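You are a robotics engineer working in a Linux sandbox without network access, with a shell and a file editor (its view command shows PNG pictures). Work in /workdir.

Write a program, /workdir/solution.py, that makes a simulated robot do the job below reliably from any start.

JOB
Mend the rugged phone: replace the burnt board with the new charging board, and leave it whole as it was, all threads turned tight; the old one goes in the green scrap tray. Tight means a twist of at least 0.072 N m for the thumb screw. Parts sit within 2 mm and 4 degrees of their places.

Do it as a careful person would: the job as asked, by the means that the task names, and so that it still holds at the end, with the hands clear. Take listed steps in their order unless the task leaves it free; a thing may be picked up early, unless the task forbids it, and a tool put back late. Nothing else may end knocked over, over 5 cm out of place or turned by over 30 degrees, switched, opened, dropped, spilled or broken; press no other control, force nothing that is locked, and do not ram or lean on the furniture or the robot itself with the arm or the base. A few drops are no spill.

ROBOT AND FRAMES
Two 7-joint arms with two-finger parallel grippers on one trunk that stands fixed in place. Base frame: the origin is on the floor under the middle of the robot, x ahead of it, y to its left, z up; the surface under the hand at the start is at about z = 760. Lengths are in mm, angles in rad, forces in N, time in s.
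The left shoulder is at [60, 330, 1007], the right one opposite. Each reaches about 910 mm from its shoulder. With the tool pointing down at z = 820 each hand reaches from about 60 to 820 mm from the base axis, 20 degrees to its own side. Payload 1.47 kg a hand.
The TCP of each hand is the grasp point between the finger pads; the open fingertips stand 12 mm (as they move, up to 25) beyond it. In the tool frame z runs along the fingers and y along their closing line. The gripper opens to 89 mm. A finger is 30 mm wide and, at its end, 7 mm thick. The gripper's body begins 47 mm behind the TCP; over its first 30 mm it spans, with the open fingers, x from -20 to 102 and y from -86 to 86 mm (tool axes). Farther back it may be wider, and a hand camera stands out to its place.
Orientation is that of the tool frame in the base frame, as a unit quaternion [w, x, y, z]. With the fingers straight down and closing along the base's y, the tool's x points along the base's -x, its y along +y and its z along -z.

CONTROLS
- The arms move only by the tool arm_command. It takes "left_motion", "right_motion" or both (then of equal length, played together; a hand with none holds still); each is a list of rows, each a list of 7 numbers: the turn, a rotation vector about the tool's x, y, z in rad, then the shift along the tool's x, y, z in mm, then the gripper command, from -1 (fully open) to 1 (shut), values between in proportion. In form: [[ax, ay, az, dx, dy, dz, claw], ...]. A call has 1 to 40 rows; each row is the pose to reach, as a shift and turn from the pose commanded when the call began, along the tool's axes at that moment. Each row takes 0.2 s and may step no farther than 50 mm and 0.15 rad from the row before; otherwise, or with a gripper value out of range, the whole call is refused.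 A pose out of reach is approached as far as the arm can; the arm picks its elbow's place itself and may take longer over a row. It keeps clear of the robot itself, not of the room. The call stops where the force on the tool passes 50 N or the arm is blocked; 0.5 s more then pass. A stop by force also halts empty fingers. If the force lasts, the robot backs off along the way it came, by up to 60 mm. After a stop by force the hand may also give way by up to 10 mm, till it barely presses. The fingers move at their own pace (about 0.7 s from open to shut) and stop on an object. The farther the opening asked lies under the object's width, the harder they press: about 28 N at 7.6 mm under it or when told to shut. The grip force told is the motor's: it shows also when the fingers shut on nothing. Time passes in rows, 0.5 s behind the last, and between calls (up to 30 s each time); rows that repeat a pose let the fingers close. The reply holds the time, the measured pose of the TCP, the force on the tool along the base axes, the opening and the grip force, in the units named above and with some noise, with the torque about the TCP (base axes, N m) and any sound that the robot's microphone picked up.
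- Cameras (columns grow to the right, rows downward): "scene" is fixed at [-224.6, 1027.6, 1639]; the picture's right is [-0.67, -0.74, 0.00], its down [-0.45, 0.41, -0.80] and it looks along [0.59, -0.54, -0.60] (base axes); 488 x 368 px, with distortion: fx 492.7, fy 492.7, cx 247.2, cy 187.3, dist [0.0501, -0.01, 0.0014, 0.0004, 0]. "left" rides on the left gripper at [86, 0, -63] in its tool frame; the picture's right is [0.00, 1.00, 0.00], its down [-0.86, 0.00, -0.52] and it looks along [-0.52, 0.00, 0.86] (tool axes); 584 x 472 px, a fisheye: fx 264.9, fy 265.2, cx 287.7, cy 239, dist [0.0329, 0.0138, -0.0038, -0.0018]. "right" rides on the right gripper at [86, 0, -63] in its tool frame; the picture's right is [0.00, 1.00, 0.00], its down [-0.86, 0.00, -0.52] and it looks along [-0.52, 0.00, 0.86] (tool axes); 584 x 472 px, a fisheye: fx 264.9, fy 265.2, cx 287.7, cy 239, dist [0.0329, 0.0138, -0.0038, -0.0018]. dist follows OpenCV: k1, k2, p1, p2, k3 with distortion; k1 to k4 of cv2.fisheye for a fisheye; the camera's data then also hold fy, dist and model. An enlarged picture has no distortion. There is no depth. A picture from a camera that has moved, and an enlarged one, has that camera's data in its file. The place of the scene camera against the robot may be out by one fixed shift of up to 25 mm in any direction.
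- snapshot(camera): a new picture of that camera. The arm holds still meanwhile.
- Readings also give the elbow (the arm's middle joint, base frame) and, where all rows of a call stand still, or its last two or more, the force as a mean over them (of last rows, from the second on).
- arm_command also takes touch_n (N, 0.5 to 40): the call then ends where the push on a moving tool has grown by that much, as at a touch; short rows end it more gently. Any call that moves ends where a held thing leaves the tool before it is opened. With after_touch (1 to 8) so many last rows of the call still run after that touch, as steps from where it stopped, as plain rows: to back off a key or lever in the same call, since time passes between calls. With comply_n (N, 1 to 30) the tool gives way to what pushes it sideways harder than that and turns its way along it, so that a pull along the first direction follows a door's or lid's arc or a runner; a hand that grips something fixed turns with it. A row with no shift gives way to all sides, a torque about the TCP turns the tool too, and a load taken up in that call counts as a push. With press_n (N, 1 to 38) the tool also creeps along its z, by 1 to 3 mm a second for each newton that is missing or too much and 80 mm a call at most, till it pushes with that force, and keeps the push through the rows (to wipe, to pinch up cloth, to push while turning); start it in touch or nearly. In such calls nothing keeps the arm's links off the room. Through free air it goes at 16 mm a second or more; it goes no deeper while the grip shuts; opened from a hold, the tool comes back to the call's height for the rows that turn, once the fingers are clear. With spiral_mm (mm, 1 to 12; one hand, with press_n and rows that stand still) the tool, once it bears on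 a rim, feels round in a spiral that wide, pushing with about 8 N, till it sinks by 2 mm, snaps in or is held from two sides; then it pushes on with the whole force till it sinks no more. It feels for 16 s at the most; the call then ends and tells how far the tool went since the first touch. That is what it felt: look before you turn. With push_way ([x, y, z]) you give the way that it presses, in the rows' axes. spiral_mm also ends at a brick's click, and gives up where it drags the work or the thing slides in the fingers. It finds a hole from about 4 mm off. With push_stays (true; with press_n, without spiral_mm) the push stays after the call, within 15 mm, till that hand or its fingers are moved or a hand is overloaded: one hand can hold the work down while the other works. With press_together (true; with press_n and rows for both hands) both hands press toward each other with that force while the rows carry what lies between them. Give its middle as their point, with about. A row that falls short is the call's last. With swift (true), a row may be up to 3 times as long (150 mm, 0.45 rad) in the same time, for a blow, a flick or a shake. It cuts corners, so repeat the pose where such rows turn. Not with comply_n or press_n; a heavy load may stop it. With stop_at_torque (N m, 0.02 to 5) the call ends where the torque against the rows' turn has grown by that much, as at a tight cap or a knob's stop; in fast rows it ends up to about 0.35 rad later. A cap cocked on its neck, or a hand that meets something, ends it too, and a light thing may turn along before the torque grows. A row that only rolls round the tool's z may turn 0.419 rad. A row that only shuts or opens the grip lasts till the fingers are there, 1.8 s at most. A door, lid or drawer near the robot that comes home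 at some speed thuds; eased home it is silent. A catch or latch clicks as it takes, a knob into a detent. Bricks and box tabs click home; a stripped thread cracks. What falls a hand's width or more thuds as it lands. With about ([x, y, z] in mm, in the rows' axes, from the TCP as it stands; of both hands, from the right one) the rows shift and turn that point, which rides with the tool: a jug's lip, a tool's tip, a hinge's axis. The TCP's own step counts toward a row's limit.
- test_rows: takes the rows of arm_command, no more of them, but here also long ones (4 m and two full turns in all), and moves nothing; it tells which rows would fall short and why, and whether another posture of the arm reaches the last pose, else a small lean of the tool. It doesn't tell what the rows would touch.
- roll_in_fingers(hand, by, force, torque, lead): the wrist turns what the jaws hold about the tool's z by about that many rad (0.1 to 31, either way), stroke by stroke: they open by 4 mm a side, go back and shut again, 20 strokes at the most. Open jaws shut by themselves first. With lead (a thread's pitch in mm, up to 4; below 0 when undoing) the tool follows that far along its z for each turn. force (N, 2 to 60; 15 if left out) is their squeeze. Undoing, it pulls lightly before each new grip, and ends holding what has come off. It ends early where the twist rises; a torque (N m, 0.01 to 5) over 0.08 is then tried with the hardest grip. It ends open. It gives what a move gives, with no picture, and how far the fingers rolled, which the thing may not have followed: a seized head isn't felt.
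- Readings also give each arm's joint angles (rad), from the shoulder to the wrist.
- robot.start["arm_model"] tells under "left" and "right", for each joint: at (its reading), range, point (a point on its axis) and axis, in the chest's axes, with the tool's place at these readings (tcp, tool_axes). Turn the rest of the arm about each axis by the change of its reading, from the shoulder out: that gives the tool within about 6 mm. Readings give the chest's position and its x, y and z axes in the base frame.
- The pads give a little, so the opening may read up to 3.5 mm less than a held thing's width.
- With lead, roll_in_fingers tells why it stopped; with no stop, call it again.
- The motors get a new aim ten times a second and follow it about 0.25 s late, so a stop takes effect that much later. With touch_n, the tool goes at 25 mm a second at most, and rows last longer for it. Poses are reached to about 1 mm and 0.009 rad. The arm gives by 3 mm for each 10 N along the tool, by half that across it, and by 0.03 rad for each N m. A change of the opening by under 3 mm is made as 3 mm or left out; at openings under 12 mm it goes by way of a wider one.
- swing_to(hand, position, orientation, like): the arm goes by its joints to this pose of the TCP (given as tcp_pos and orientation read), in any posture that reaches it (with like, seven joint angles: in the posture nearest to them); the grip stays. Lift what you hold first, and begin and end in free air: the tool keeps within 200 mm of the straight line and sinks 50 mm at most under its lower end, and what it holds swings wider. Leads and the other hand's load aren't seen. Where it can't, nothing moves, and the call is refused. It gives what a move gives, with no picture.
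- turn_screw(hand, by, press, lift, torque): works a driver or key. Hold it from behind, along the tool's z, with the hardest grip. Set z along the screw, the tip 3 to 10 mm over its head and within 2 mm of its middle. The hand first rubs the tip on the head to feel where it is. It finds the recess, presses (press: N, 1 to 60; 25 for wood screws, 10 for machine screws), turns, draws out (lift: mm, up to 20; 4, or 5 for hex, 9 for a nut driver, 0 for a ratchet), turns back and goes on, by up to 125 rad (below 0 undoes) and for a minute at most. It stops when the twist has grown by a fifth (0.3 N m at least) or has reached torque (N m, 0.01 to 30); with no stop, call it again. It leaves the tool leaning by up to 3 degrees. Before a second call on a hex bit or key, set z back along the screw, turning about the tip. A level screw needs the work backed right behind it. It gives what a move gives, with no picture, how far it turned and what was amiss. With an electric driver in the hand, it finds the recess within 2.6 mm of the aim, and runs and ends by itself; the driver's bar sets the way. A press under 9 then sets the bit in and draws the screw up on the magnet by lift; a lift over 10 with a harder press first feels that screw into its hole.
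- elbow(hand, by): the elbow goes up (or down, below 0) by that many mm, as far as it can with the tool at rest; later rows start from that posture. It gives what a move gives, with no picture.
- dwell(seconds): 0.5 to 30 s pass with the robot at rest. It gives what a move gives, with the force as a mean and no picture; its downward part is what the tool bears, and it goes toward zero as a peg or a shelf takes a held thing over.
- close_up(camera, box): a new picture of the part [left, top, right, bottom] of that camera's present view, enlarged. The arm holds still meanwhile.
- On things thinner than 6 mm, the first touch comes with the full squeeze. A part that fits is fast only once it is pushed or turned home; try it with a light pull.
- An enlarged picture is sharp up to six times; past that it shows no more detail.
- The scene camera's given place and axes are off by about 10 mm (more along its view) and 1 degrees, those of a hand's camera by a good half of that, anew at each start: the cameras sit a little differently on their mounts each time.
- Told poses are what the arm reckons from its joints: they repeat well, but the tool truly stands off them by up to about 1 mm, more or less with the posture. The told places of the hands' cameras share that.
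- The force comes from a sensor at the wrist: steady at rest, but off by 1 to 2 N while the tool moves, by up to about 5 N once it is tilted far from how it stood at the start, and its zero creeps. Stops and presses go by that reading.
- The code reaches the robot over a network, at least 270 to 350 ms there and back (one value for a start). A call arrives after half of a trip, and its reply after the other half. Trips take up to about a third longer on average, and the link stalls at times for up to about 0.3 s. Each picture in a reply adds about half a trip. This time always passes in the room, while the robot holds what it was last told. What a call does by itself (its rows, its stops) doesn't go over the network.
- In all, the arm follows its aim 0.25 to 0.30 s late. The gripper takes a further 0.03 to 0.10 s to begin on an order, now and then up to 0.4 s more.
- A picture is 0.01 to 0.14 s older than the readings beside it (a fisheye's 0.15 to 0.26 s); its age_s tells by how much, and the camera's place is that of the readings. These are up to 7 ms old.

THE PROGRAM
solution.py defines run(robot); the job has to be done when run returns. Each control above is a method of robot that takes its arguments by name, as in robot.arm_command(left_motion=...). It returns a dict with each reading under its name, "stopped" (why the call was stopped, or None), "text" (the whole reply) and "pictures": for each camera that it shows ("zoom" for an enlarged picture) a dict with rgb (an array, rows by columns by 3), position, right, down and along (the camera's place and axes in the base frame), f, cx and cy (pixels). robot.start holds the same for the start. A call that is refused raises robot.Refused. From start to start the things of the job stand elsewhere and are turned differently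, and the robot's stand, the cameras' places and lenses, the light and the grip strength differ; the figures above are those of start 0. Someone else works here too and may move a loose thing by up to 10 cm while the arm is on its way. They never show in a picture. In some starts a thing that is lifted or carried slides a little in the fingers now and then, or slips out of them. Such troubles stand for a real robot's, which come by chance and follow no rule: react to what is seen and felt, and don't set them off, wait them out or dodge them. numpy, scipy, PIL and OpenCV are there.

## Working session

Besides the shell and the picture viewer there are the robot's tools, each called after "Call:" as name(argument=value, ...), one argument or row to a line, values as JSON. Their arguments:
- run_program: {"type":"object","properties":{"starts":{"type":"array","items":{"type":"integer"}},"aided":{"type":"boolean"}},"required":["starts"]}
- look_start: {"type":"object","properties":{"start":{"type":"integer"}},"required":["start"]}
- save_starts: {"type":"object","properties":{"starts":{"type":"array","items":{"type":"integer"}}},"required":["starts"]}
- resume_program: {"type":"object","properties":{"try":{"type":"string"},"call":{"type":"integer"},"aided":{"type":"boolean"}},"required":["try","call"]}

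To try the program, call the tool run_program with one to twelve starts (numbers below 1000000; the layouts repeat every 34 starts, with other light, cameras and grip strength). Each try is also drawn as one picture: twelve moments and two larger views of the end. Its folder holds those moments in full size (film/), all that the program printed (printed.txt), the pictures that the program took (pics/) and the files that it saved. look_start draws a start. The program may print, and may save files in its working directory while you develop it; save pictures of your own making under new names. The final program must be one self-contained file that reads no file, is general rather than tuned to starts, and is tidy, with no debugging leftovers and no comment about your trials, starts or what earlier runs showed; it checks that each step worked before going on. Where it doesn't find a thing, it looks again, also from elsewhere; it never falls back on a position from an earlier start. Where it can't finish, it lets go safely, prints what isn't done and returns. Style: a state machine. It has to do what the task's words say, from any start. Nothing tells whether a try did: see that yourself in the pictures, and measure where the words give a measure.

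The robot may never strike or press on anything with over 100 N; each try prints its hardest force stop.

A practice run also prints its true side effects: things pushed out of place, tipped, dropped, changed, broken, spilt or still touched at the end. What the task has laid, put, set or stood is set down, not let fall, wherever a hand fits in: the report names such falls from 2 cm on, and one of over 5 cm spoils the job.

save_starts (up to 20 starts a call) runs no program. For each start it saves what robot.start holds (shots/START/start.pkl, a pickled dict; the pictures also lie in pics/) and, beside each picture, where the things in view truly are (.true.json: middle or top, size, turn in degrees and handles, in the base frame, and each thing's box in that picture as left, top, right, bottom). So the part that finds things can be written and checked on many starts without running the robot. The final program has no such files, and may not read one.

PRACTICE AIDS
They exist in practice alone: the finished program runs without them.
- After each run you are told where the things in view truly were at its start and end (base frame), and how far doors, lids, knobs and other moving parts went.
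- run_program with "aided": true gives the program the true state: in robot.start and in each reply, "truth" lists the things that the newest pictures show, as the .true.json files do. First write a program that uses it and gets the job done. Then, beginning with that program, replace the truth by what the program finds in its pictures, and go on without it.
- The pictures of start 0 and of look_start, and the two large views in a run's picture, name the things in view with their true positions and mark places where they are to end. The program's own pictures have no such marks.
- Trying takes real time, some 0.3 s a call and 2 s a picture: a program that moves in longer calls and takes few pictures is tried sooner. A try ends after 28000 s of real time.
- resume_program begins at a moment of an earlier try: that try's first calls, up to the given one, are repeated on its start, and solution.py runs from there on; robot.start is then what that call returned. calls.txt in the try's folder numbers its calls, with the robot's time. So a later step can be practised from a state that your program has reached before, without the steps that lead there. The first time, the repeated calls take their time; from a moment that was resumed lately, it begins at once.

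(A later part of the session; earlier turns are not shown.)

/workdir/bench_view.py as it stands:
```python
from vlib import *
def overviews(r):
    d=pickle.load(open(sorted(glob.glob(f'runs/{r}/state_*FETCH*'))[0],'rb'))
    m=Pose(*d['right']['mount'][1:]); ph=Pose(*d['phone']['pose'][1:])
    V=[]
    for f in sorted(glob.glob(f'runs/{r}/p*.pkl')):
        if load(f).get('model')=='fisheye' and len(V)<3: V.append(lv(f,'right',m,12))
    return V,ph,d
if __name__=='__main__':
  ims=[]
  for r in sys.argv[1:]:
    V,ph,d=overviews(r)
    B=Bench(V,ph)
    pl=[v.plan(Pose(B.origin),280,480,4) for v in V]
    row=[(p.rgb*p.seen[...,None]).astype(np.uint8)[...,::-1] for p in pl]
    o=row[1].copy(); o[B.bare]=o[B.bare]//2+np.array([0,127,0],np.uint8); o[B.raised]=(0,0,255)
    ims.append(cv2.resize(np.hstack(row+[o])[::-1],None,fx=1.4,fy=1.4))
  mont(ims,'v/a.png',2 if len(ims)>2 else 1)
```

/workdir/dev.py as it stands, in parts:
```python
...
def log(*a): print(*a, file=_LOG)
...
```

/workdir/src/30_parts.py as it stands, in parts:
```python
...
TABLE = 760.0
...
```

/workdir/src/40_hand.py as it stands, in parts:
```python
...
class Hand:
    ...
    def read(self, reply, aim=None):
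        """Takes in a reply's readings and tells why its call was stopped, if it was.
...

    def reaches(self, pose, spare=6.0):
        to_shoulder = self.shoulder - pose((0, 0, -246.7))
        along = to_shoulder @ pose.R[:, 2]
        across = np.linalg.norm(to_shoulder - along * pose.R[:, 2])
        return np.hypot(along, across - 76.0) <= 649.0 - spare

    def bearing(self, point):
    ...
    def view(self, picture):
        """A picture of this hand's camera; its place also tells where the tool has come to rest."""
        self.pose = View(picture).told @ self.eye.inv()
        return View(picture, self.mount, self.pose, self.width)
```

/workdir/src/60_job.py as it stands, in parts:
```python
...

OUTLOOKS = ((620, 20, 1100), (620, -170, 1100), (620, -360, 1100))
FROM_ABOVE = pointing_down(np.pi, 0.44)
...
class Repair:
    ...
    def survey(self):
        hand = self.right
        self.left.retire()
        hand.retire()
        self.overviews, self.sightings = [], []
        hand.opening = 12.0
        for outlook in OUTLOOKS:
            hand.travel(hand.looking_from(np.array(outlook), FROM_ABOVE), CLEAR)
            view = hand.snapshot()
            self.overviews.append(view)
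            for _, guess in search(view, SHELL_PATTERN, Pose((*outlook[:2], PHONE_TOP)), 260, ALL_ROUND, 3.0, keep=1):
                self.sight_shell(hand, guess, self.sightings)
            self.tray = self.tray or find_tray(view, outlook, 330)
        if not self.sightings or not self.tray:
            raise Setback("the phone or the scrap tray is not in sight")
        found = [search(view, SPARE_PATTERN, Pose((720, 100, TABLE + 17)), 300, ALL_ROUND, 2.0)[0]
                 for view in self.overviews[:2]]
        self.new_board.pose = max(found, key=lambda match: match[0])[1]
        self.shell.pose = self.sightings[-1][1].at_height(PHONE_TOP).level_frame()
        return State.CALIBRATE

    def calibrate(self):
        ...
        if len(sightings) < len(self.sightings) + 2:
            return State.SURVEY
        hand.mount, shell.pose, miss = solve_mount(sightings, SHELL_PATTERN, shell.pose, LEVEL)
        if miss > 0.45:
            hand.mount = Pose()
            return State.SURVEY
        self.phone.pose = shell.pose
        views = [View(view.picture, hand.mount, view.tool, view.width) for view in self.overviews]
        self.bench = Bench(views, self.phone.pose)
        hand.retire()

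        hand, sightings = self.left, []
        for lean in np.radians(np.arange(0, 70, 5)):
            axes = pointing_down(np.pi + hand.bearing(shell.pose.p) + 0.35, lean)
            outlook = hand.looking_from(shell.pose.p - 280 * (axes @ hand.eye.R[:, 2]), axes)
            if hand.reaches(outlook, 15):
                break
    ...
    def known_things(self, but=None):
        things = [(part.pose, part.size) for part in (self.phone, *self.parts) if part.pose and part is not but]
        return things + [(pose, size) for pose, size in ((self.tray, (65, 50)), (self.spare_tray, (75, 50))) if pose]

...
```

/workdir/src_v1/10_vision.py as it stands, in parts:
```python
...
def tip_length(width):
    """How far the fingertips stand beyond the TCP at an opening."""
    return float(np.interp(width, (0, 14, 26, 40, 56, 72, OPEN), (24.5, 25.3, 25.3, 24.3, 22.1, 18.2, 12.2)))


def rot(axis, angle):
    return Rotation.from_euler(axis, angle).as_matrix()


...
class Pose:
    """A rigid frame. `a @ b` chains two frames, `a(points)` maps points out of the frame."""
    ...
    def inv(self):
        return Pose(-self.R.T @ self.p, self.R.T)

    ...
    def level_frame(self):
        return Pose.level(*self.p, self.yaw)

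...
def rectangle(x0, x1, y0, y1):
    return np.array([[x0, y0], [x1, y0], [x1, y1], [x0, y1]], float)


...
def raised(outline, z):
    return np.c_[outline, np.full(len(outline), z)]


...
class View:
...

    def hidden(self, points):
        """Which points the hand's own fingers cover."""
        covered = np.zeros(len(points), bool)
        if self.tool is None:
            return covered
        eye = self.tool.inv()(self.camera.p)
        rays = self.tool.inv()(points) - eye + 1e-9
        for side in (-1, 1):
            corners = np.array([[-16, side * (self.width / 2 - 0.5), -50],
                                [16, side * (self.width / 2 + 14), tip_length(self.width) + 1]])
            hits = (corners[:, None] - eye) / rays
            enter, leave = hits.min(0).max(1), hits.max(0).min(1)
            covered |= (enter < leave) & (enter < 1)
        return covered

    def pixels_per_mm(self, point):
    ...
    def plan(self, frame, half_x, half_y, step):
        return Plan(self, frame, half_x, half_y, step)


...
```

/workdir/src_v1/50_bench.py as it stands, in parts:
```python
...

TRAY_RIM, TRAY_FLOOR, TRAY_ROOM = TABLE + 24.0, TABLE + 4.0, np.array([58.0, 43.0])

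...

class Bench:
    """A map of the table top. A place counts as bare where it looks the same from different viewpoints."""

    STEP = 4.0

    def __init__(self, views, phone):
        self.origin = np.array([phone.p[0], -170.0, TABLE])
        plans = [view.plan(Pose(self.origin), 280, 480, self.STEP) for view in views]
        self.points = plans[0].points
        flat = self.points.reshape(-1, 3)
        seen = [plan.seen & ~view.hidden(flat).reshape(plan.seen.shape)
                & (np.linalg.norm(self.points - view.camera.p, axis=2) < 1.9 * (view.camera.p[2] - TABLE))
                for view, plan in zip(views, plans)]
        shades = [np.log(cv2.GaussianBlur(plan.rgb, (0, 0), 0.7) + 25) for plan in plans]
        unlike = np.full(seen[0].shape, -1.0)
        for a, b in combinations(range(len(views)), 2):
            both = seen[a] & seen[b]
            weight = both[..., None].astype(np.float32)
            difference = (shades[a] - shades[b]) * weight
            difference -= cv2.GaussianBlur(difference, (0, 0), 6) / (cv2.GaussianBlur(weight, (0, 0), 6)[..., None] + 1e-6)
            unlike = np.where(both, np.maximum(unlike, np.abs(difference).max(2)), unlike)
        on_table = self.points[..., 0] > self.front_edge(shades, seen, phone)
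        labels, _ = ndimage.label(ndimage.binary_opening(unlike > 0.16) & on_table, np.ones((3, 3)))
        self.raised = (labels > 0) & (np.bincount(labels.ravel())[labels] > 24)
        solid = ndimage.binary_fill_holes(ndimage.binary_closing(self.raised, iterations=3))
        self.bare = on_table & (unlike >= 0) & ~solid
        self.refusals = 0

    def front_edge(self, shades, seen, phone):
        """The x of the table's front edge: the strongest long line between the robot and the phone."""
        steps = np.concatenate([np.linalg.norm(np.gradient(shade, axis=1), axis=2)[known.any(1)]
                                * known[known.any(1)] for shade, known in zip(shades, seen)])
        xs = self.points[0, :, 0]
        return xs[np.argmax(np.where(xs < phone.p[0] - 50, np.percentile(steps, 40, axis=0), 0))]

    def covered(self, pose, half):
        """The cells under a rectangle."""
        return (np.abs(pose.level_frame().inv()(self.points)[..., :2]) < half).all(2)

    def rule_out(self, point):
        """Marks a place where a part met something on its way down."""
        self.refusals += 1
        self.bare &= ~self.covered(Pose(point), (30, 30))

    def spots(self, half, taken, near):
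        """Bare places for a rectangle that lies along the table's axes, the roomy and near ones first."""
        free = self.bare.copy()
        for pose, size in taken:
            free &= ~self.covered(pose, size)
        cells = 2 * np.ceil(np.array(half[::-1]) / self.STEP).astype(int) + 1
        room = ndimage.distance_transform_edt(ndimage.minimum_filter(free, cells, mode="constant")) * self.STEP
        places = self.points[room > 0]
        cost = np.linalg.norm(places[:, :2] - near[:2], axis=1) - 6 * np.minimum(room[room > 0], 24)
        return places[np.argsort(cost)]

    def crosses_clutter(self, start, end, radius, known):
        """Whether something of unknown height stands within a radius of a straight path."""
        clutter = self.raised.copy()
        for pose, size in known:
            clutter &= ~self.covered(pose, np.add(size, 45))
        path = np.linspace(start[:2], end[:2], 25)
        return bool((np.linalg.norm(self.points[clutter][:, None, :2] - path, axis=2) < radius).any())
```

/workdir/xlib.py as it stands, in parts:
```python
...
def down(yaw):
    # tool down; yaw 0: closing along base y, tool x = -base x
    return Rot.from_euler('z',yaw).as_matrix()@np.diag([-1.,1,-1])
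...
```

View /workdir/v/a.png

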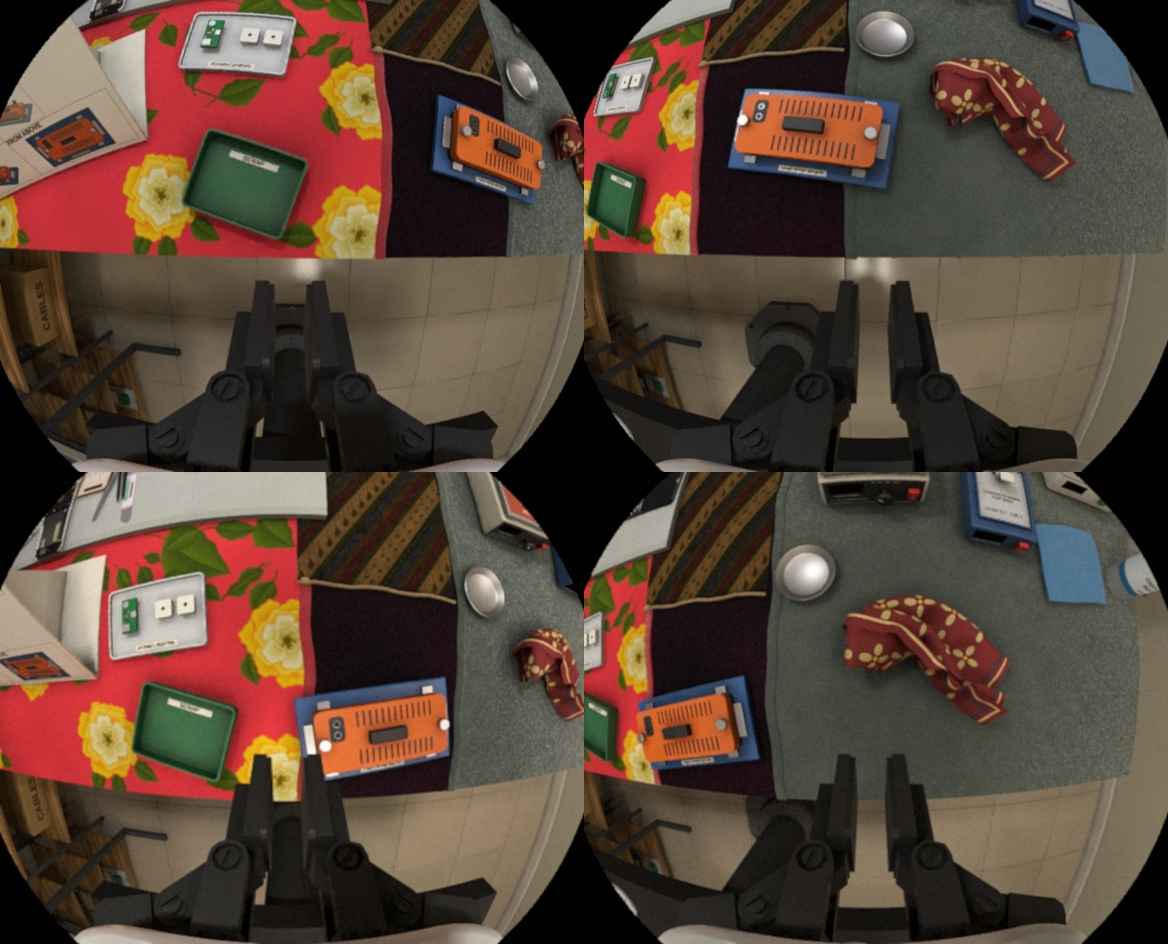

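```bash
cd /workdir && python3 - <<'E'
p='src/10_vision.py'; s=open(p).read()
s=s.replace('''    def hidden(self, points):
        """Which points the hand's own fingers cover."""
        covered = np.zeros(len(points), bool)
        if self.tool is None:
            return covered
        eye = self.tool.inv()(self.camera.p)
        rays = self.tool.inv()(points) - eye + 1e-9
        for side in (-1, 1):
            corners = np.array([[-16, side * (self.width / 2 - 0.5), -50],
                                [16, side * (self.width / 2 + 14), tip_length(self.width) + 1]])
            hits = (corners[:, None] - eye) / rays
            enter, leave = hits.min(0).max(1), hits.max(0).min(1)
            covered |= (enter < leave) & (enter < 1)
        return covered
''','''    def behind(self, frame, corners, points):
        """Which points a box covers that is given by two opposite corners in a frame."""
        eye = frame.inv()(self.camera.p)
        hits = (np.array(corners)[:, None] - eye) / (frame.inv()(points) - eye + 1e-9)
        enter, leave = hits.min(0).max(1), hits.max(0).min(1)
        return (enter < leave) & (enter < 1)

    def hidden(self, points, margin=0.0):
        """Which points the hand's own fingers cover."""
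        inner, outer, tip = self.width / 2 - 0.5 - margin, self.width / 2 + 14 + margin, tip_length(self.width) + 1
        return np.any([self.behind(self.tool, [[-16 - margin, side * inner, -50], [16 + margin, side * outer, tip + margin]],
                                   points) for side in (-1, 1)], axis=0)
''')
open(p,'w').write(s)

p='src/40_hand.py'; s=open(p).read()
s=s.replace('''    def reaches(self, pose, spare=6.0):
        to_shoulder = self.shoulder - pose((0, 0, -246.7))
        along = to_shoulder @ pose.R[:, 2]
        across = np.linalg.norm(to_shoulder - along * pose.R[:, 2])
        return np.hypot(along, across - 76.0) <= 649.0 - spare
''','''    def reaches(self, pose, spare=6.0):
        """Whether the arm reaches a pose, or each of a stack of poses that share their axes."""
        x, y, along = (pose.R.T @ (self.shoulder - pose((0, 0, -246.7))).T)
        return np.hypot(along, np.hypot(x, y) - 76.0) <= 649.0 - spare
''')
open(p,'w').write(s)

p='src/50_bench.py'; s=open(p).read()
i=s.index('class Bench:')
s=s[:i]+'''class Bench:
    """A map of the table top. A place counts as bare where it looks the same from different viewpoints."""

    STEP = 4.0

    def __init__(self, views, phone, boxes):
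        """`boxes` are the things known to stand there, as (pose of the top, half sizes)."""
        plans = [view.plan(Pose((phone.p[0], -270, TABLE)), 280, 560, self.STEP) for view in views]
        self.points = plans[0].points
        seen = [plan.seen & self.in_sight(view, boxes) for view, plan in zip(views, plans)]
        shades = [np.log(cv2.GaussianBlur(plan.rgb, (0, 0), 0.7) + 25) for plan in plans]
        unlike = np.full(seen[0].shape, -1.0)
        for a, b in combinations(range(len(views)), 2):
            both = seen[a] & seen[b]
            weight = both.astype(np.float32)
            difference = (shades[a] - shades[b]) * weight[..., None]
            difference -= cv2.GaussianBlur(difference, (0, 0), 6) / (cv2.GaussianBlur(weight, (0, 0), 6)[..., None] + 1e-6)
            unlike = np.where(both, np.maximum(unlike, np.abs(difference).max(2)), unlike)
        on_table = self.points[..., 0] > self.front_edge(shades, seen, phone)
        labels, _ = ndimage.label(ndimage.binary_opening(unlike > 0.16) & on_table, np.ones((3, 3)))
        self.raised = (labels > 0) & (np.bincount(labels.ravel())[labels] > 24)
        solid = ndimage.binary_fill_holes(ndimage.binary_closing(self.raised, iterations=3))
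        self.bare = on_table & (unlike >= 0) & ~solid
        slopes = [np.linalg.norm(np.gradient(shade, axis=(0, 1)), axis=(0, 3)) * known for shade, known in zip(shades, seen)]
        self.plain = np.sum(slopes, axis=0) < 0.15 * np.sum(seen, axis=0)
        self.refusals = 0

    def in_sight(self, view, boxes):
        points = self.points.reshape(-1, 3)
        clear = ~view.hidden(points, 4) & (np.linalg.norm(points - view.camera.p, axis=1) < 1.9 * (view.camera.p[2] - TABLE))
        for pose, (x, y) in boxes:
            clear &= ~view.behind(pose, [[-x - 6, -y - 6, -50], [x + 6, y + 6, 0]], points)
        return clear.reshape(self.points.shape[:2])

    def front_edge(self, shades, seen, phone):
        """The x of the table's front edge: the strongest long line between the robot and the phone."""
        steps = np.concatenate([np.linalg.norm(np.gradient(shade, axis=1), axis=2)[known.any(1)]
                                * known[known.any(1)] for shade, known in zip(shades, seen)])
        xs = self.points[0, :, 0]
        return xs[np.argmax(np.where(xs < phone.p[0] - 50, np.percentile(steps, 55, axis=0), 0))]

    def covered(self, pose, half):
        """The cells under a rectangle."""
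        return (np.abs(pose.level_frame().inv()(self.points)[..., :2]) < half).all(2)

    def rule_out(self, point):
        """Marks a place where a part met something on its way down."""
        self.refusals += 1
        self.bare &= ~self.covered(Pose(point), (30, 30))

    def spots(self, half, yaw, taken):
        """The bare places for a rectangle, and how good each is. Plain ones are best: a pattern may hide a hem."""
        free = self.bare.copy()
        for pose, size in taken:
            free &= ~self.covered(pose, size)
        span = int(np.hypot(*half) / self.STEP) + 1
        cells = np.dstack(np.meshgrid(*[self.STEP * np.arange(-span, span + 1)] * 2))
        shape = (np.abs(cells @ rot("z", yaw)[:2, :2]) <= half).all(2).astype(np.uint8)
        fits, plain = (cv2.erode(mask.astype(np.uint8), shape, borderValue=0) > 0 for mask in (free, self.plain))
        room = ndimage.distance_transform_edt(fits) * self.STEP
        return self.points[fits], (8 * np.minimum(room, 20) + 120 * plain)[fits]

    def crosses_clutter(self, start, end, radius, known):
        """Whether something of unknown height stands within a radius of a straight path."""
        clutter = self.raised.copy()
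        for pose, size in known:
            clutter &= ~self.covered(pose, np.add(size, 45))
        path = np.linspace(start[:2], end[:2], 25)
        return bool((np.linalg.norm(self.points[clutter][:, None, :2] - path, axis=2) < radius).any())
'''
open(p,'w').write(s)

p='src/60_job.py'; s=open(p).read()
s=s.replace("OUTLOOKS = ((620, 20, 1100), (620, -170, 1100), (620, -360, 1100))","OUTLOOKS = ((640, -550, 1100), (640, -360, 1100), (640, -170, 1100), (620, 20, 1100))")
s=s.replace("for view in self.overviews[:2]]","for view in self.overviews[-2:]]")
s=s.replace("self.bench = Bench(views, self.phone.pose)","self.bench = Bench(views, self.phone.pose, [(self.phone.pose, self.phone.size), (self.tray, TRAY_SIZE)])")
s=s.replace("((self.tray, (65, 50)), (self.spare_tray, (75, 50)))","((self.tray, TRAY_SIZE), (self.spare_tray, (75, 50)))")
open(p,'w').write(s)
p='src/50_bench.py'; s=open(p).read()
s=s.replace("TRAY_RIM, TRAY_FLOOR, TRAY_ROOM = TABLE + 24.0, TABLE + 4.0, np.array([58.0, 43.0])","TRAY_RIM, TRAY_FLOOR = TABLE + 24.0, TABLE + 4.0\nTRAY_SIZE, TRAY_ROOM = np.array([65.0, 50.0]), np.array([58.0, 43.0])     # half its length and width, outside and in")
open(p,'w').write(s)
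E
cat > t32.py <<'E'
from bench_view import *
for r in sys.argv[1:]:
    V,ph,d=overviews(r); tray=Pose(*d['tray'][1:])
    B=Bench(V,ph,[(ph,(105,56)),(tray,TRAY_SIZE)]); print(r,B.points[B.bare][:,0].min(),B.bare.mean(),B.plain.mean())
E
python3 t32.py 024_start55 024_start39 024_start40; python3 build.py dev stop=FETCH_BOARD
```

```text
024_start55 565.1717477134786 0.44309835693193006 0.6915524595542768
024_start39 464.707861988982 0.4362585497589662 0.7508644405744428
024_start40 416.45212313212767 0.4887054844653088 0.7095479669872038
1568 lines
```

Call:
run_program(
  starts=[68,69,70,71,74,75,76,77,78,79,80,83],
  aided=true,
)

```text
start 68: the program ran to its end; ended at 3729 s after 1975 calls; force stops 0; side effects: none; picture: runs/025_start68/film.png
truly, at the start (base frame, mm): phone holder middle [541.0, -2.0, 769.0], turned -64.0 degrees; rugged phone middle [541.0, -2.0, 783.0], turned -64.0 degrees; charging board middle [676.0, 279.0, 774.0], turned -82.0 degrees; back shell middle [541.0, -2.0, 794.0], turned -64.0 degrees; thumb screw middle [507.0, 67.0, 797.0], turned -64.0 degrees; thumb screw middle [575.0, -71.0, 797.0], turned -64.0 degrees; green scrap tray top [490.0, 213.0, 764.0], turned -95.0 degrees; scrap tray middle [490.0, 213.0, 772.0], turned -95.0 degrees; screw dish middle [715.0, -225.0, 767.0], turned -90.0 degrees; red cloth middle [609.0, -368.0, 786.0], its own corners [[618.0, -289.0, 762.0], [630.0, -373.0, 775.0], [559.0, -437.0, 760.0], [539.0, -471.0, 812.0]], 22% lying open; spare part tray middle [675.0, 243.0, 767.0], turned -82.0 degrees
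truly, at the end (base frame, mm): phone holder middle [541.0, -2.0, 769.0], turned -64.0 degrees; rugged phone middle [541.0, -2.0, 783.0], turned -64.0 degrees; charging board middle [676.0, 279.0, 774.0], turned -82.0 degrees; back shell middle [541.0, -2.0, 794.0], turned -64.0 degrees; thumb screw middle [507.0, 67.0, 797.0], turned -64.0 degrees; thumb screw middle [575.0, -71.0, 797.0], turned -64.0 degrees; green scrap tray top [490.0, 213.0, 764.0], turned -95.0 degrees; scrap tray middle [490.0, 213.0, 772.0], turned -95.0 degrees; red cloth middle [609.0, -368.0, 786.0], its own corners [[618.0, -289.0, 762.0], [630.0, -373.0, 775.0], [559.0, -437.0, 760.0], [539.0, -471.0, 812.0]], 22% lying open; rugged phone leaflet middle [631.0, 590.0, 893.0], turned -85.0 degrees
truly, parts that move: charger switch turns from -12 (shut) to 12 (open) degrees: -12 at the start, -12 to -12 on the way, -12 at the end; battery clip turns from 0 (shut) to 100 (open) degrees: -0 at the start, -0 to -0 on the way, -0 at the end; warming plate switch turns from -12 (shut) to 12 (open) degrees: -12 at the start, -12 to -12 on the way, -12 at the end; temperature dial turns from 0 (shut) to 120 (open) degrees: 0 at the start, 0 to 0 on the way, 0 at the end; wallet flap turns from 178 (shut) to 0 (open) degrees: 0 at the start, 0 to 0 on the way, 0 at the end
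The phone is mended.

start 69: the program ran to its end; ended at 65 s after 32 calls; force stops 0; side effects: none; picture: runs/025_start69/film.png
truly, at the start (base frame, mm): phone holder middle [607.0, -255.0, 769.0], turned -63.0 degrees; rugged phone middle [607.0, -255.0, 783.0], turned -63.0 degrees; charging board middle [746.0, 91.0, 774.0], turned -92.0 degrees; back shell middle [607.0, -255.0, 794.0], turned -63.0 degrees; thumb screw middle [572.0, -186.0, 797.0], turned -63.0 degrees; thumb screw middle [642.0, -323.0, 797.0], turned -63.0 degrees; green scrap tray top [585.0, 63.0, 764.0], turned -109.0 degrees; scrap tray middle [585.0, 63.0, 772.0], turned -109.0 degrees
truly, at the end (base frame, mm): phone holder middle [607.0, -255.0, 769.0], turned -63.0 degrees; rugged phone middle [607.0, -255.0, 783.0], turned -63.0 degrees; charging board middle [746.0, 91.0, 774.0], turned -92.0 degrees; back shell middle [607.0, -255.0, 794.0], turned -63.0 degrees; thumb screw middle [572.0, -186.0, 797.0], turned -63.0 degrees; thumb screw middle [642.0, -323.0, 797.0], turned -63.0 degrees; green scrap tray top [585.0, 63.0, 764.0], turned -109.0 degrees; rugged phone leaflet middle [685.0, 421.0, 893.0], turned -80.0 degrees; red cloth middle [659.0, -518.0, 786.0], its own corners [[668.0, -439.0, 762.0], [680.0, -523.0, 775.0], [609.0, -587.0, 760.0], [589.0, -621.0, 812.0]], 22% lying open
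truly, parts that move: charger switch turns from -12 (shut) to 12 (open) degrees: -12 at the start, -12 to -12 on the way, -12 at the end; temperature dial turns from 0 (shut) to 120 (open) degrees: 0 at the start, 0 to 0 on the way, 0 at the end; warming plate switch turns from -12 (shut) to 12 (open) degrees: -12 at the start, -12 to -12 on the way, -12 at the end; battery clip turns from 0 (shut) to 100 (open) degrees: -0 at the start, -0 to -0 on the way, -0 at the end; wallet flap turns from 178 (shut) to 0 (open) degrees: 0 at the start, 0 to 0 on the way, 0 at the end
The phone is mended.

start 70: the program ran to its end; ended at 68 s after 32 calls; force stops 0; side effects: none; picture: runs/025_start70/film.png
truly, at the start (base frame, mm): phone holder middle [623.0, 0.0, 769.0], turned -110.0 degrees; rugged phone middle [623.0, 0.0, 783.0], turned -110.0 degrees; charging board middle [796.0, 286.0, 774.0], turned -103.0 degrees; back shell middle [623.0, 0.0, 794.0], turned -110.0 degrees; thumb screw middle [650.0, 73.0, 797.0], turned -110.0 degrees; thumb screw middle [597.0, -72.0, 797.0], turned -110.0 degrees; green scrap tray top [634.0, 258.0, 764.0], turned -100.0 degrees; scrap tray middle [634.0, 258.0, 772.0], turned -100.0 degrees; rugged phone leaflet middle [706.0, 580.0, 893.0], turned -92.0 degrees; spare part tray middle [782.0, 253.0, 767.0], turned -103.0 degrees; red cloth middle [709.0, -368.0, 786.0], its own corners [[718.0, -289.0, 762.0], [730.0, -373.0, 775.0], [659.0, -437.0, 760.0], [639.0, -471.0, 812.0]], 22% lying open
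truly, at the end (base frame, mm): phone holder middle [623.0, 0.0, 769.0], turned -110.0 degrees; rugged phone middle [623.0, 0.0, 783.0], turned -110.0 degrees; charging board middle [796.0, 286.0, 774.0], turned -103.0 degrees; back shell middle [623.0, 0.0, 794.0], turned -110.0 degrees; thumb screw middle [650.0, 73.0, 797.0], turned -110.0 degrees; thumb screw middle [597.0, -72.0, 797.0], turned -110.0 degrees; green scrap tray top [634.0, 258.0, 764.0], turned -100.0 degrees; scrap tray middle [634.0, 258.0, 772.0], turned -100.0 degrees
truly, parts that move: charger switch turns from -12 (shut) to 12 (open) degrees: -12 at the start, -12 to -12 on the way, -12 at the end; battery clip turns from 0 (shut) to 100 (open) degrees: -0 at the start, -0 to -0 on the way, -0 at the end; warming plate switch turns from -12 (shut) to 12 (open) degrees: -12 at the start, -12 to -12 on the way, -12 at the end; temperature dial turns from 0 (shut) to 120 (open) degrees: 0 at the start, 0 to 0 on the way, 0 at the end; wallet flap turns from 178 (shut) to 0 (open) degrees: 0 at the start, 0 to 0 on the way, 0 at the end
The phone is mended.

start 71: the program ran to its end; ended at 66 s after 32 calls; force stops 0; side effects: none; picture: runs/025_start71/film.png
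truly, at the start (base frame, mm): phone holder middle [631.0, -174.0, 769.0], turned -118.0 degrees; rugged phone middle [631.0, -174.0, 783.0], turned -118.0 degrees; charging board middle [809.0, 109.0, 774.0], turned -75.0 degrees; back shell middle [631.0, -174.0, 794.0], turned -118.0 degrees; thumb screw middle [667.0, -106.0, 797.0], turned -118.0 degrees; thumb screw middle [595.0, -242.0, 797.0], turned -118.0 degrees; green scrap tray top [614.0, 88.0, 764.0], turned -105.0 degrees; scrap tray middle [614.0, 88.0, 772.0], turned -105.0 degrees
truly, at the end (base frame, mm): phone holder middle [631.0, -174.0, 769.0], turned -118.0 degrees; rugged phone middle [631.0, -174.0, 783.0], turned -118.0 degrees; charging board middle [809.0, 109.0, 774.0], turned -75.0 degrees; back shell middle [631.0, -174.0, 794.0], turned -118.0 degrees; thumb screw middle [667.0, -106.0, 797.0], turned -118.0 degrees; thumb screw middle [595.0, -242.0, 797.0], turned -118.0 degrees; green scrap tray top [614.0, 88.0, 764.0], turned -105.0 degrees
truly, parts that move: charger switch turns from -12 (shut) to 12 (open) degrees: -12 at the start, -12 to -12 on the way, -12 at the end; warming plate switch turns from -12 (shut) to 12 (open) degrees: -12 at the start, -12 to -12 on the way, -12 at the end; temperature dial turns from 0 (shut) to 120 (open) degrees: 0 at the start, 0 to 0 on the way, 0 at the end; battery clip turns from 0 (shut) to 100 (open) degrees: -0 at the start, -0 to -0 on the way, -0 at the end
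The phone is mended.

start 74: the program ran to its end; ended at 64 s after 32 calls; force stops 0; side effects: none; picture: runs/025_start74/film.png
truly, at the start (base frame, mm): phone holder middle [560.0, -133.0, 769.0], turned -94.0 degrees; rugged phone middle [560.0, -133.0, 783.0], turned -94.0 degrees; charging board middle [727.0, 110.0, 774.0], turned -87.0 degrees; back shell middle [560.0, -133.0, 794.0], turned -94.0 degrees; thumb screw middle [565.0, -56.0, 797.0], turned -94.0 degrees; thumb screw middle [555.0, -210.0, 797.0], turned -94.0 degrees; green scrap tray top [557.0, 141.0, 764.0], turned -109.0 degrees; red cloth middle [609.0, -468.0, 786.0], its own corners [[618.0, -389.0, 762.0], [630.0, -472.0, 775.0], [559.0, -537.0, 760.0], [539.0, -571.0, 812.0]], 22% lying open; screw dish middle [715.0, -325.0, 767.0], turned -90.0 degrees; temperature dial middle [813.0, -428.0, 790.0], turned to 0.0 degrees (shut 0.0, open 120.0); warming plate switch middle [822.0, -465.0, 791.0], turned to -12.0 degrees (shut -12.0, open 12.0); scrap tray middle [557.0, 141.0, 772.0], turned -109.0 degrees; charger switch middle [764.0, -616.0, 783.0], turned to -12.0 degrees (shut -12.0, open 12.0); warming plate middle [930.0, -410.0, 795.0], turned -88.0 degrees
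truly, at the end (base frame, mm): phone holder middle [560.0, -133.0, 769.0], turned -94.0 degrees; rugged phone middle [560.0, -133.0, 783.0], turned -94.0 degrees; charging board middle [727.0, 110.0, 774.0], turned -87.0 degrees; back shell middle [560.0, -133.0, 794.0], turned -94.0 degrees; thumb screw middle [565.0, -56.0, 797.0], turned -94.0 degrees; thumb screw middle [555.0, -210.0, 797.0], turned -94.0 degrees; green scrap tray top [557.0, 141.0, 764.0], turned -109.0 degrees; rugged phone leaflet middle [620.0, 478.0, 893.0], turned -99.0 degrees; red cloth middle [609.0, -468.0, 786.0], its own corners [[618.0, -389.0, 762.0], [630.0, -472.0, 775.0], [559.0, -537.0, 760.0], [539.0, -571.0, 812.0]], 22% lying open; scrap tray middle [557.0, 141.0, 772.0], turned -109.0 degrees
truly, parts that move: temperature dial turns from 0 (shut) to 120 (open) degrees: 0 at the start, 0 to 0 on the way, 0 at the end; warming plate switch turns from -12 (shut) to 12 (open) degrees: -12 at the start, -12 to -12 on the way, -12 at the end; charger switch turns from -12 (shut) to 12 (open) degrees: -12 at the start, -12 to -12 on the way, -12 at the end; battery clip turns from 0 (shut) to 100 (open) degrees: -0 at the start, -0 to -0 on the way, -0 at the end; wallet flap turns from 178 (shut) to 0 (open) degrees: 0 at the start, 0 to 0 on the way, 0 at the end
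The phone is mended.

start 75: the program ran to its end; ended at 68 s after 32 calls; force stops 0; side effects: none; picture: runs/025_start75/film.png
truly, at the start (base frame, mm): phone holder middle [674.0, -201.0, 769.0], turned -104.0 degrees; rugged phone middle [674.0, -201.0, 783.0], turned -104.0 degrees; charging board middle [855.0, 142.0, 774.0], turned -83.0 degrees; back shell middle [674.0, -201.0, 794.0], turned -104.0 degrees; thumb screw middle [693.0, -127.0, 797.0], turned -104.0 degrees; thumb screw middle [654.0, -276.0, 797.0], turned -104.0 degrees; green scrap tray top [699.0, 82.0, 764.0], turned -112.0 degrees; scrap tray middle [699.0, 82.0, 772.0], turned -112.0 degrees
truly, at the end (base frame, mm): phone holder middle [674.0, -201.0, 769.0], turned -104.0 degrees; rugged phone middle [674.0, -201.0, 783.0], turned -104.0 degrees; charging board middle [855.0, 142.0, 774.0], turned -83.0 degrees; back shell middle [674.0, -201.0, 794.0], turned -104.0 degrees; thumb screw middle [693.0, -127.0, 797.0], turned -104.0 degrees; thumb screw middle [654.0, -276.0, 797.0], turned -104.0 degrees; green scrap tray top [699.0, 82.0, 764.0], turned -112.0 degrees
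truly, parts that move: charger switch turns from -12 (shut) to 12 (open) degrees: -12 at the start, -12 to -12 on the way, -12 at the end; warming plate switch turns from -12 (shut) to 12 (open) degrees: -12 at the start, -12 to -12 on the way, -12 at the end; temperature dial turns from 0 (shut) to 120 (open) degrees: 0 at the start, 0 to 0 on the way, 0 at the end
The phone is mended.

start 76: the program ran to its end; ended at 237 s after 129 calls; force stops 0; side effects: none; picture: runs/025_start76/film.png
truly, at the start (base frame, mm): phone holder middle [616.0, -263.0, 769.0], turned -89.0 degrees; rugged phone middle [616.0, -263.0, 783.0], turned -89.0 degrees; charging board middle [735.0, 133.0, 774.0], turned -75.0 degrees; back shell middle [616.0, -263.0, 794.0], turned -89.0 degrees; thumb screw middle [614.0, -186.0, 797.0], turned -89.0 degrees; thumb screw middle [618.0, -340.0, 797.0], turned -89.0 degrees; green scrap tray top [551.0, 108.0, 764.0], turned -88.0 degrees; scrap tray middle [551.0, 108.0, 772.0], turned -88.0 degrees
truly, at the end (base frame, mm): phone holder middle [616.0, -263.0, 769.0], turned -89.0 degrees; rugged phone middle [616.0, -263.0, 783.0], turned -89.0 degrees; charging board middle [735.0, 133.0, 774.0], turned -75.0 degrees; back shell middle [616.0, -263.0, 794.0], turned -89.0 degrees; thumb screw middle [614.0, -186.0, 797.0], turned -89.0 degrees; thumb screw middle [618.0, -340.0, 797.0], turned -89.0 degrees; green scrap tray top [551.0, 108.0, 764.0], turned -88.0 degrees; rugged phone leaflet middle [683.0, 457.0, 893.0], turned -105.0 degrees; red cloth middle [659.0, -468.0, 786.0], its own corners [[668.0, -389.0, 762.0], [680.0, -473.0, 775.0], [609.0, -537.0, 760.0], [589.0, -571.0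, 812.0]], 22% lying open
truly, parts that move: charger switch turns from -12 (shut) to 12 (open) degrees: -12 at the start, -12 to -12 on the way, -12 at the end; warming plate switch turns from -12 (shut) to 12 (open) degrees: -12 at the start, -12 to -12 on the way, -12 at the end; temperature dial turns from 0 (shut) to 120 (open) degrees: 0 at the start, 0 to 0 on the way, 0 at the end; battery clip turns from 0 (shut) to 100 (open) degrees: -0 at the start, -0 to -0 on the way, -0 at the end
The phone is mended.

start 77: the program ran to its end; ended at 63 s after 31 calls; force stops 0; side effects: none; picture: runs/025_start77/film.png
truly, at the start (base frame, mm): phone holder middle [521.0, -103.0, 769.0], turned -69.0 degrees; rugged phone middle [521.0, -103.0, 783.0], turned -69.0 degrees; charging board middle [731.0, 263.0, 774.0], turned -93.0 degrees; back shell middle [521.0, -103.0, 794.0], turned -69.0 degrees; thumb screw middle [494.0, -31.0, 797.0], turned -69.0 degrees; thumb screw middle [548.0, -175.0, 797.0], turned -69.0 degrees; green scrap tray top [566.0, 217.0, 764.0], turned 86.0 degrees; red cloth middle [609.0, -368.0, 786.0], its own corners [[618.0, -289.0, 762.0], [630.0, -372.0, 775.0], [559.0, -437.0, 760.0], [539.0, -471.0, 812.0]], 22% lying open; screw dish middle [715.0, -225.0, 767.0], turned -90.0 degrees; scrap tray middle [566.0, 217.0, 772.0], turned 86.0 degrees; temperature dial middle [813.0, -328.0, 790.0], turned to 0.0 degrees (shut 0.0, open 120.0); warming plate switch middle [822.0, -365.0, 791.0], turned to -12.0 degrees (shut -12.0, open 12.0); charger switch middle [764.0, -516.0, 783.0], turned to -12.0 degrees (shut -12.0, open 12.0); battery charger middle [840.0, -490.0, 787.0], turned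 -93.0 degrees; spare part tray middle [722.0, 228.0, 767.0], turned -93.0 degrees; battery clip middle [872.0, -492.0, 813.0], turned to -0.0 degrees (shut 0.0, open 100.0)
truly, at the end (base frame, mm): phone holder middle [521.0, -103.0, 769.0], turned -69.0 degrees; rugged phone middle [521.0, -103.0, 783.0], turned -69.0 degrees; charging board middle [731.0, 263.0, 774.0], turned -93.0 degrees; back shell middle [521.0, -103.0, 794.0], turned -69.0 degrees; thumb screw middle [494.0, -31.0, 797.0], turned -69.0 degrees; thumb screw middle [548.0, -175.0, 797.0], turned -69.0 degrees; green scrap tray top [566.0, 217.0, 764.0], turned 86.0 degrees; red cloth middle [609.0, -368.0, 786.0], its own corners [[618.0, -289.0, 762.0], [630.0, -372.0, 775.0], [559.0, -437.0, 760.0], [539.0, -471.0, 812.0]], 22% lying open; rugged phone leaflet middle [620.0, 568.0, 893.0], turned -77.0 degrees; scrap tray middle [566.0, 217.0, 772.0], turned 86.0 degrees
truly, parts that move: temperature dial turns from 0 (shut) to 120 (open) degrees: 0 at the start, 0 to 0 on the way, 0 at the end; warming plate switch turns from -12 (shut) to 12 (open) degrees: -12 at the start, -12 to -12 on the way, -12 at the end; charger switch turns from -12 (shut) to 12 (open) degrees: -12 at the start, -12 to -12 on the way, -12 at the end; battery clip turns from 0 (shut) to 100 (open) degrees: -0 at the start, -0 to -0 on the way, -0 at the end
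The phone is mended.

start 78: the program ran to its end; ended at 67 s after 32 calls; force stops 0; side effects: none; picture: runs/025_start78/film.png
truly, at the start (base frame, mm): phone holder middle [609.0, -161.0, 769.0], turned -124.0 degrees; rugged phone middle [609.0, -161.0, 783.0], turned -124.0 degrees; charging board middle [739.0, 104.0, 774.0], turned -93.0 degrees; back shell middle [609.0, -161.0, 794.0], turned -124.0 degrees; thumb screw middle [652.0, -97.0, 797.0], turned -124.0 degrees; thumb screw middle [566.0, -225.0, 797.0], turned -124.0 degrees; green scrap tray top [543.0, 42.0, 764.0], turned -90.0 degrees; scrap tray middle [543.0, 42.0, 772.0], turned -90.0 degrees
truly, at the end (base frame, mm): phone holder middle [609.0, -161.0, 769.0], turned -124.0 degrees; rugged phone middle [609.0, -161.0, 783.0], turned -124.0 degrees; charging board middle [739.0, 104.0, 774.0], turned -93.0 degrees; back shell middle [609.0, -161.0, 794.0], turned -124.0 degrees; thumb screw middle [652.0, -97.0, 797.0], turned -124.0 degrees; thumb screw middle [566.0, -225.0, 797.0], turned -124.0 degrees; green scrap tray top [543.0, 42.0, 764.0], turned -90.0 degrees; rugged phone leaflet middle [696.0, 422.0, 893.0], turned -98.0 degrees; red cloth middle [659.0, -518.0, 786.0], its own corners [[668.0, -439.0, 762.0], [680.0, -523.0, 775.0], [609.0, -587.0, 760.0], [589.0, -621.0, 812.0]], 22% lying open
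truly, parts that move: charger switch turns from -12 (shut) to 12 (open) degrees: -12 at the start, -12 to -12 on the way, -12 at the end; temperature dial turns from 0 (shut) to 120 (open) degrees: 0 at the start, 0 to 0 on the way, 0 at the end; warming plate switch turns from -12 (shut) to 12 (open) degrees: -12 at the start, -12 to -12 on the way, -12 at the end; battery clip turns from 0 (shut) to 100 (open) degrees: -0 at the start, -0 to -0 on the way, -0 at the end; wallet flap turns from 178 (shut) to 0 (open) degrees: 0 at the start, 0 to 0 on the way, 0 at the end
The phone is mended.

start 79: the program ran to its end; ended at 69 s after 33 calls; force stops 0; side effects: none; picture: runs/025_start79/film.png
truly, at the start (base frame, mm): phone holder middle [702.0, -93.0, 769.0], turned -52.0 degrees; rugged phone middle [702.0, -93.0, 783.0], turned -52.0 degrees; charging board middle [871.0, 185.0, 774.0], turned -89.0 degrees; back shell middle [702.0, -93.0, 794.0], turned -52.0 degrees; thumb screw middle [654.0, -32.0, 797.0], turned -52.0 degrees; thumb screw middle [749.0, -153.0, 797.0], turned -52.0 degrees; green scrap tray top [680.0, 139.0, 764.0], turned -89.0 degrees; scrap tray middle [680.0, 139.0, 772.0], turned -89.0 degrees; red cloth middle [759.0, -468.0, 786.0], its own corners [[768.0, -389.0, 762.0], [780.0, -473.0, 775.0], [709.0, -537.0, 760.0], [689.0, -571.0, 812.0]], 22% lying open; screw dish middle [865.0, -325.0, 767.0], turned -90.0 degrees
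truly, at the end (base frame, mm): phone holder middle [702.0, -93.0, 769.0], turned -52.0 degrees; rugged phone middle [702.0, -93.0, 783.0], turned -52.0 degrees; charging board middle [871.0, 185.0, 774.0], turned -89.0 degrees; back shell middle [702.0, -93.0, 794.0], turned -52.0 degrees; thumb screw middle [654.0, -32.0, 797.0], turned -52.0 degrees; thumb screw middle [749.0, -153.0, 797.0], turned -52.0 degrees; green scrap tray top [680.0, 139.0, 764.0], turned -89.0 degrees
truly, parts that move: charger switch turns from -12 (shut) to 12 (open) degrees: -12 at the start, -12 to -12 on the way, -12 at the end; warming plate switch turns from -12 (shut) to 12 (open) degrees: -12 at the start, -12 to -12 on the way, -12 at the end; temperature dial turns from 0 (shut) to 120 (open) degrees: 0 at the start, 0 to 0 on the way, 0 at the end; wallet flap turns from 178 (shut) to 0 (open) degrees: 0 at the start, 0 to 0 on the way, 0 at the end
The phone is mended.

start 80: the program ran to its end; ended at 1210 s after 657 calls; force stops 0; side effects: none; picture: runs/025_start80/film.png
truly, at the start (base frame, mm): phone holder middle [633.0, -202.0, 769.0], turned -75.0 degrees; rugged phone middle [633.0, -202.0, 783.0], turned -75.0 degrees; charging board middle [789.0, 140.0, 774.0], turned -93.0 degrees; back shell middle [633.0, -202.0, 794.0], turned -75.0 degrees; thumb screw middle [613.0, -127.0, 797.0], turned -75.0 degrees; thumb screw middle [654.0, -276.0, 797.0], turned -75.0 degrees; green scrap tray top [631.0, 68.0, 764.0], turned 164.0 degrees; scrap tray middle [631.0, 68.0, 772.0], turned 164.0 degrees
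truly, at the end (base frame, mm): phone holder middle [633.0, -202.0, 769.0], turned -75.0 degrees; rugged phone middle [633.0, -202.0, 783.0], turned -75.0 degrees; charging board middle [789.0, 140.0, 774.0], turned -93.0 degrees; back shell middle [633.0, -202.0, 794.0], turned -75.0 degrees; thumb screw middle [613.0, -127.0, 797.0], turned -75.0 degrees; thumb screw middle [654.0, -276.0, 797.0], turned -75.0 degrees; green scrap tray top [631.0, 68.0, 764.0], turned 164.0 degrees
truly, parts that move: charger switch turns from -12 (shut) to 12 (open) degrees: -12 at the start, -12 to -12 on the way, -12 at the end; warming plate switch turns from -12 (shut) to 12 (open) degrees: -12 at the start, -12 to -12 on the way, -12 at the end; temperature dial turns from 0 (shut) to 120 (open) degrees: 0 at the start, 0 to 0 on the way, 0 at the end; battery clip turns from 0 (shut) to 100 (open) degrees: -0 at the start, -0 to -0 on the way, -0 at the end
The phone is mended.

start 83: the program ran to its end; ended at 73 s after 33 calls; force stops 0; side effects: none; picture: runs/025_start83/film.png
truly, at the start (base frame, mm): phone holder middle [717.0, -121.0, 769.0], turned -84.0 degrees; rugged phone middle [717.0, -121.0, 783.0], turned -84.0 degrees; charging board middle [879.0, 201.0, 774.0], turned -87.0 degrees; back shell middle [717.0, -121.0, 794.0], turned -84.0 degrees; thumb screw middle [710.0, -45.0, 797.0], turned -84.0 degrees; thumb screw middle [725.0, -198.0, 797.0], turned -84.0 degrees; green scrap tray top [645.0, 151.0, 764.0], turned -77.0 degrees; scrap tray middle [645.0, 151.0, 772.0], turned -77.0 degrees
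truly, at the end (base frame, mm): phone holder middle [717.0, -121.0, 769.0], turned -84.0 degrees; rugged phone middle [717.0, -121.0, 783.0], turned -84.0 degrees; charging board middle [879.0, 201.0, 774.0], turned -87.0 degrees; back shell middle [717.0, -121.0, 794.0], turned -84.0 degrees; thumb screw middle [710.0, -45.0, 797.0], turned -84.0 degrees; thumb screw middle [725.0, -198.0, 797.0], turned -84.0 degrees; green scrap tray top [645.0, 151.0, 764.0], turned -77.0 degrees
truly, parts that move: charger switch turns from -12 (shut) to 12 (open) degrees: -12 at the start, -12 to -12 on the way, -12 at the end; temperature dial turns from 0 (shut) to 120 (open) degrees: 0 at the start, 0 to 0 on the way, 0 at the end; warming plate switch turns from -12 (shut) to 12 (open) degrees: -12 at the start, -12 to -12 on the way, -12 at the end; wallet flap turns from 178 (shut) to 0 (open) degrees: 0 at the start, 0 to 0 on the way, 0 at the end
The phone is mended.
```

```bash
cd /workdir; grep -h "^    mount" runs/025_start*/log.txt | awk '{print $NF}' | head -0; for r in 68 76 80; do echo == $r; grep "STATE\|mount \|fit\|close_up\|snapshot" runs/025_start$r/log.txt | sed 's/  */ /g' | head -24 | cut -c1-110; done; for r in runs/025_start*; do echo -n "$r: "; grep "^    mount" $r/log.txt | awk '{printf "%s ", $NF}' | cut -c1-100; echo; done
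```

```text
== 68
STATE SURVEY after call 0
 #5 snapshot 
 #7 close_up [64, 0, 166, 102]
 fit [ 922.76 -247.41 776.2 ] yaw 122.25 tilt 42.26 0.05
 fit [ 917.53 -273.91 799.47] yaw 82.24 tilt 13.09 0.03
 fit [ 925.93 -252.87 773.16] yaw 124.42 tilt 42.78 0.02
 fit [ 964.3 -180.92 734.11] yaw 124.80 tilt 34.84 0.08
 #9 snapshot 
 #11 close_up [171, 0, 309, 137]
 fit [ 911.44 -287.75 801.74] yaw 66.58 tilt 30.61 0.05
 fit [ 917.9 -295.88 802.48] yaw 86.43 tilt 19.16 0.04
 fit [ 905.89 -295.64 804.9 ] yaw 66.38 tilt 35.68 0.04
 fit [ 895.83 -284.76 826.53] yaw 62.61 tilt 41.18 0.08
 #13 snapshot 
 #15 close_up [87, 224, 222, 359]
 fit [536.08 5.21 806.64] yaw -64.40 tilt 0.30 0.97
 fit [532.7 12.28 806.83] yaw -64.39 tilt 0.14 0.88
 fit [532.7 12.28 806.83] yaw -64.39 tilt 0.13 0.88
 fit [539.6 -2.11 806.76] yaw -64.38 tilt 0.14 0.87
 #17 snapshot 
 #19 close_up [221, 202, 376, 357]
 fit [535.29 4.99 806.2 ] yaw -64.41 tilt 0.08 0.91
 fit [535.29 4.99 806.2 ] yaw -64.41 tilt 0.08 0.91
 fit [531.84 12.2 806.22] yaw -64.41 tilt 0.06 0.85
== 76
STATE SURVEY after call 0
 #5 snapshot 
 #7 close_up [35, 163, 171, 298]
 fit [ 617.24 -259.57 782.31] yaw -88.68 tilt 0.67 0.95
 fit [ 617.24 -259.57 782.31] yaw -88.68 tilt 0.67 0.95
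 fit [ 617.06 -251.62 782.43] yaw -88.66 tilt 0.58 0.86
 fit [ 617.44 -267.64 782.31] yaw -88.67 tilt 0.57 0.87
 #9 snapshot 
 #11 close_up [135, 150, 290, 305]
 fit [ 616.84 -259.29 780.73] yaw -88.67 tilt 0.77 0.98
 fit [ 616.84 -259.29 780.73] yaw -88.67 tilt 0.77 0.98
 fit [ 616.67 -251.36 780.99] yaw -88.66 tilt 0.52 0.88
 fit [ 617.04 -267.35 780.85] yaw -88.65 tilt 0.50 0.87
 #13 snapshot 
 #15 close_up [276, 149, 432, 306]
 fit [ 617.05 -259.04 778.97] yaw -88.68 tilt 0.63 1.00
 fit [ 617.24 -267.05 778.85] yaw -88.67 tilt 0.58 0.87
 fit [ 616.86 -251.09 778.88] yaw -88.67 tilt 0.53 0.87
 fit [ 617.23 -267.05 778.84] yaw -88.67 tilt 0.58 0.87
 #17 snapshot 
 #19 close_up [406, 148, 543, 285]
 fit [ 616.63 -258.85 777.27] yaw -88.68 tilt 0.59 0.94
 fit [ 616.82 -266.72 777.29] yaw -88.68 tilt 0.51 0.83
 fit [ 616.44 -250.8 777.36] yaw -88.66 tilt 0.52 0.83
== 80
STATE SURVEY after call 0
 #6 snapshot 
 #8 close_up [400, 332, 500, 432]
 fit [ 376.44 -799.5 792.22] yaw 140.56 tilt 7.21 0.03
 fit [ 354.78 -817.56 764.71] yaw 137.96 tilt 1.50 0.03
 fit [ 381.46 -806.96 791.4 ] yaw 139.95 tilt 6.61 0.03
 fit [ 369.24 -796.69 790.32] yaw 139.95 tilt 6.61 0.03
 #10 snapshot 
 #12 close_up [82, 144, 230, 292]
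 fit [ 632.81 -197.59 809.81] yaw -75.29 tilt 1.03 0.98
 fit [ 630.79 -189.94 810.04] yaw -75.30 tilt 0.88 0.87
 fit [ 630.79 -189.94 810.05] yaw -75.30 tilt 0.88 0.87
 fit [ 634.85 -205.42 809.85] yaw -75.28 tilt 0.90 0.87
 #14 snapshot 
 #16 close_up [229, 138, 390, 298]
 fit [ 631.35 -197.55 808.21] yaw -75.27 tilt 1.05 1.00
 fit [ 631.35 -197.55 808.21] yaw -75.27 tilt 1.05 1.00
 fit [ 629.32 -189.83 808.06] yaw -75.28 tilt 0.90 0.88
 fit [ 633.38 -205.3 807.93] yaw -75.27 tilt 0.91 0.87
 #18 snapshot 
 #20 close_up [380, 135, 522, 277]
 fit [ 630.03 -197.64 806.08] yaw -75.24 tilt 0.91 0.94
 fit [ 630.03 -197.64 806.08] yaw -75.24 tilt 0.91 0.94
 fit [ 627.99 -189.85 806.22] yaw -75.23 tilt 0.87 0.84
runs/025_start68: 0.96 0.24 0.08 

runs/025_start69: 0.11 0.02 

runs/025_start70: 0.07 0.05 

runs/025_start71: 0.09 0.03 

runs/025_start74: 0.07 0.05 

runs/025_start75: 0.16 0.03 

runs/025_start76: 0.20 0.02 

runs/025_start77: 0.15 0.06 

runs/025_start78: 0.12 0.06 

runs/025_start79: 0.12 0.02 

runs/025_start80: 0.19 0.04 

runs/025_start83: 0.16 0.03 
```

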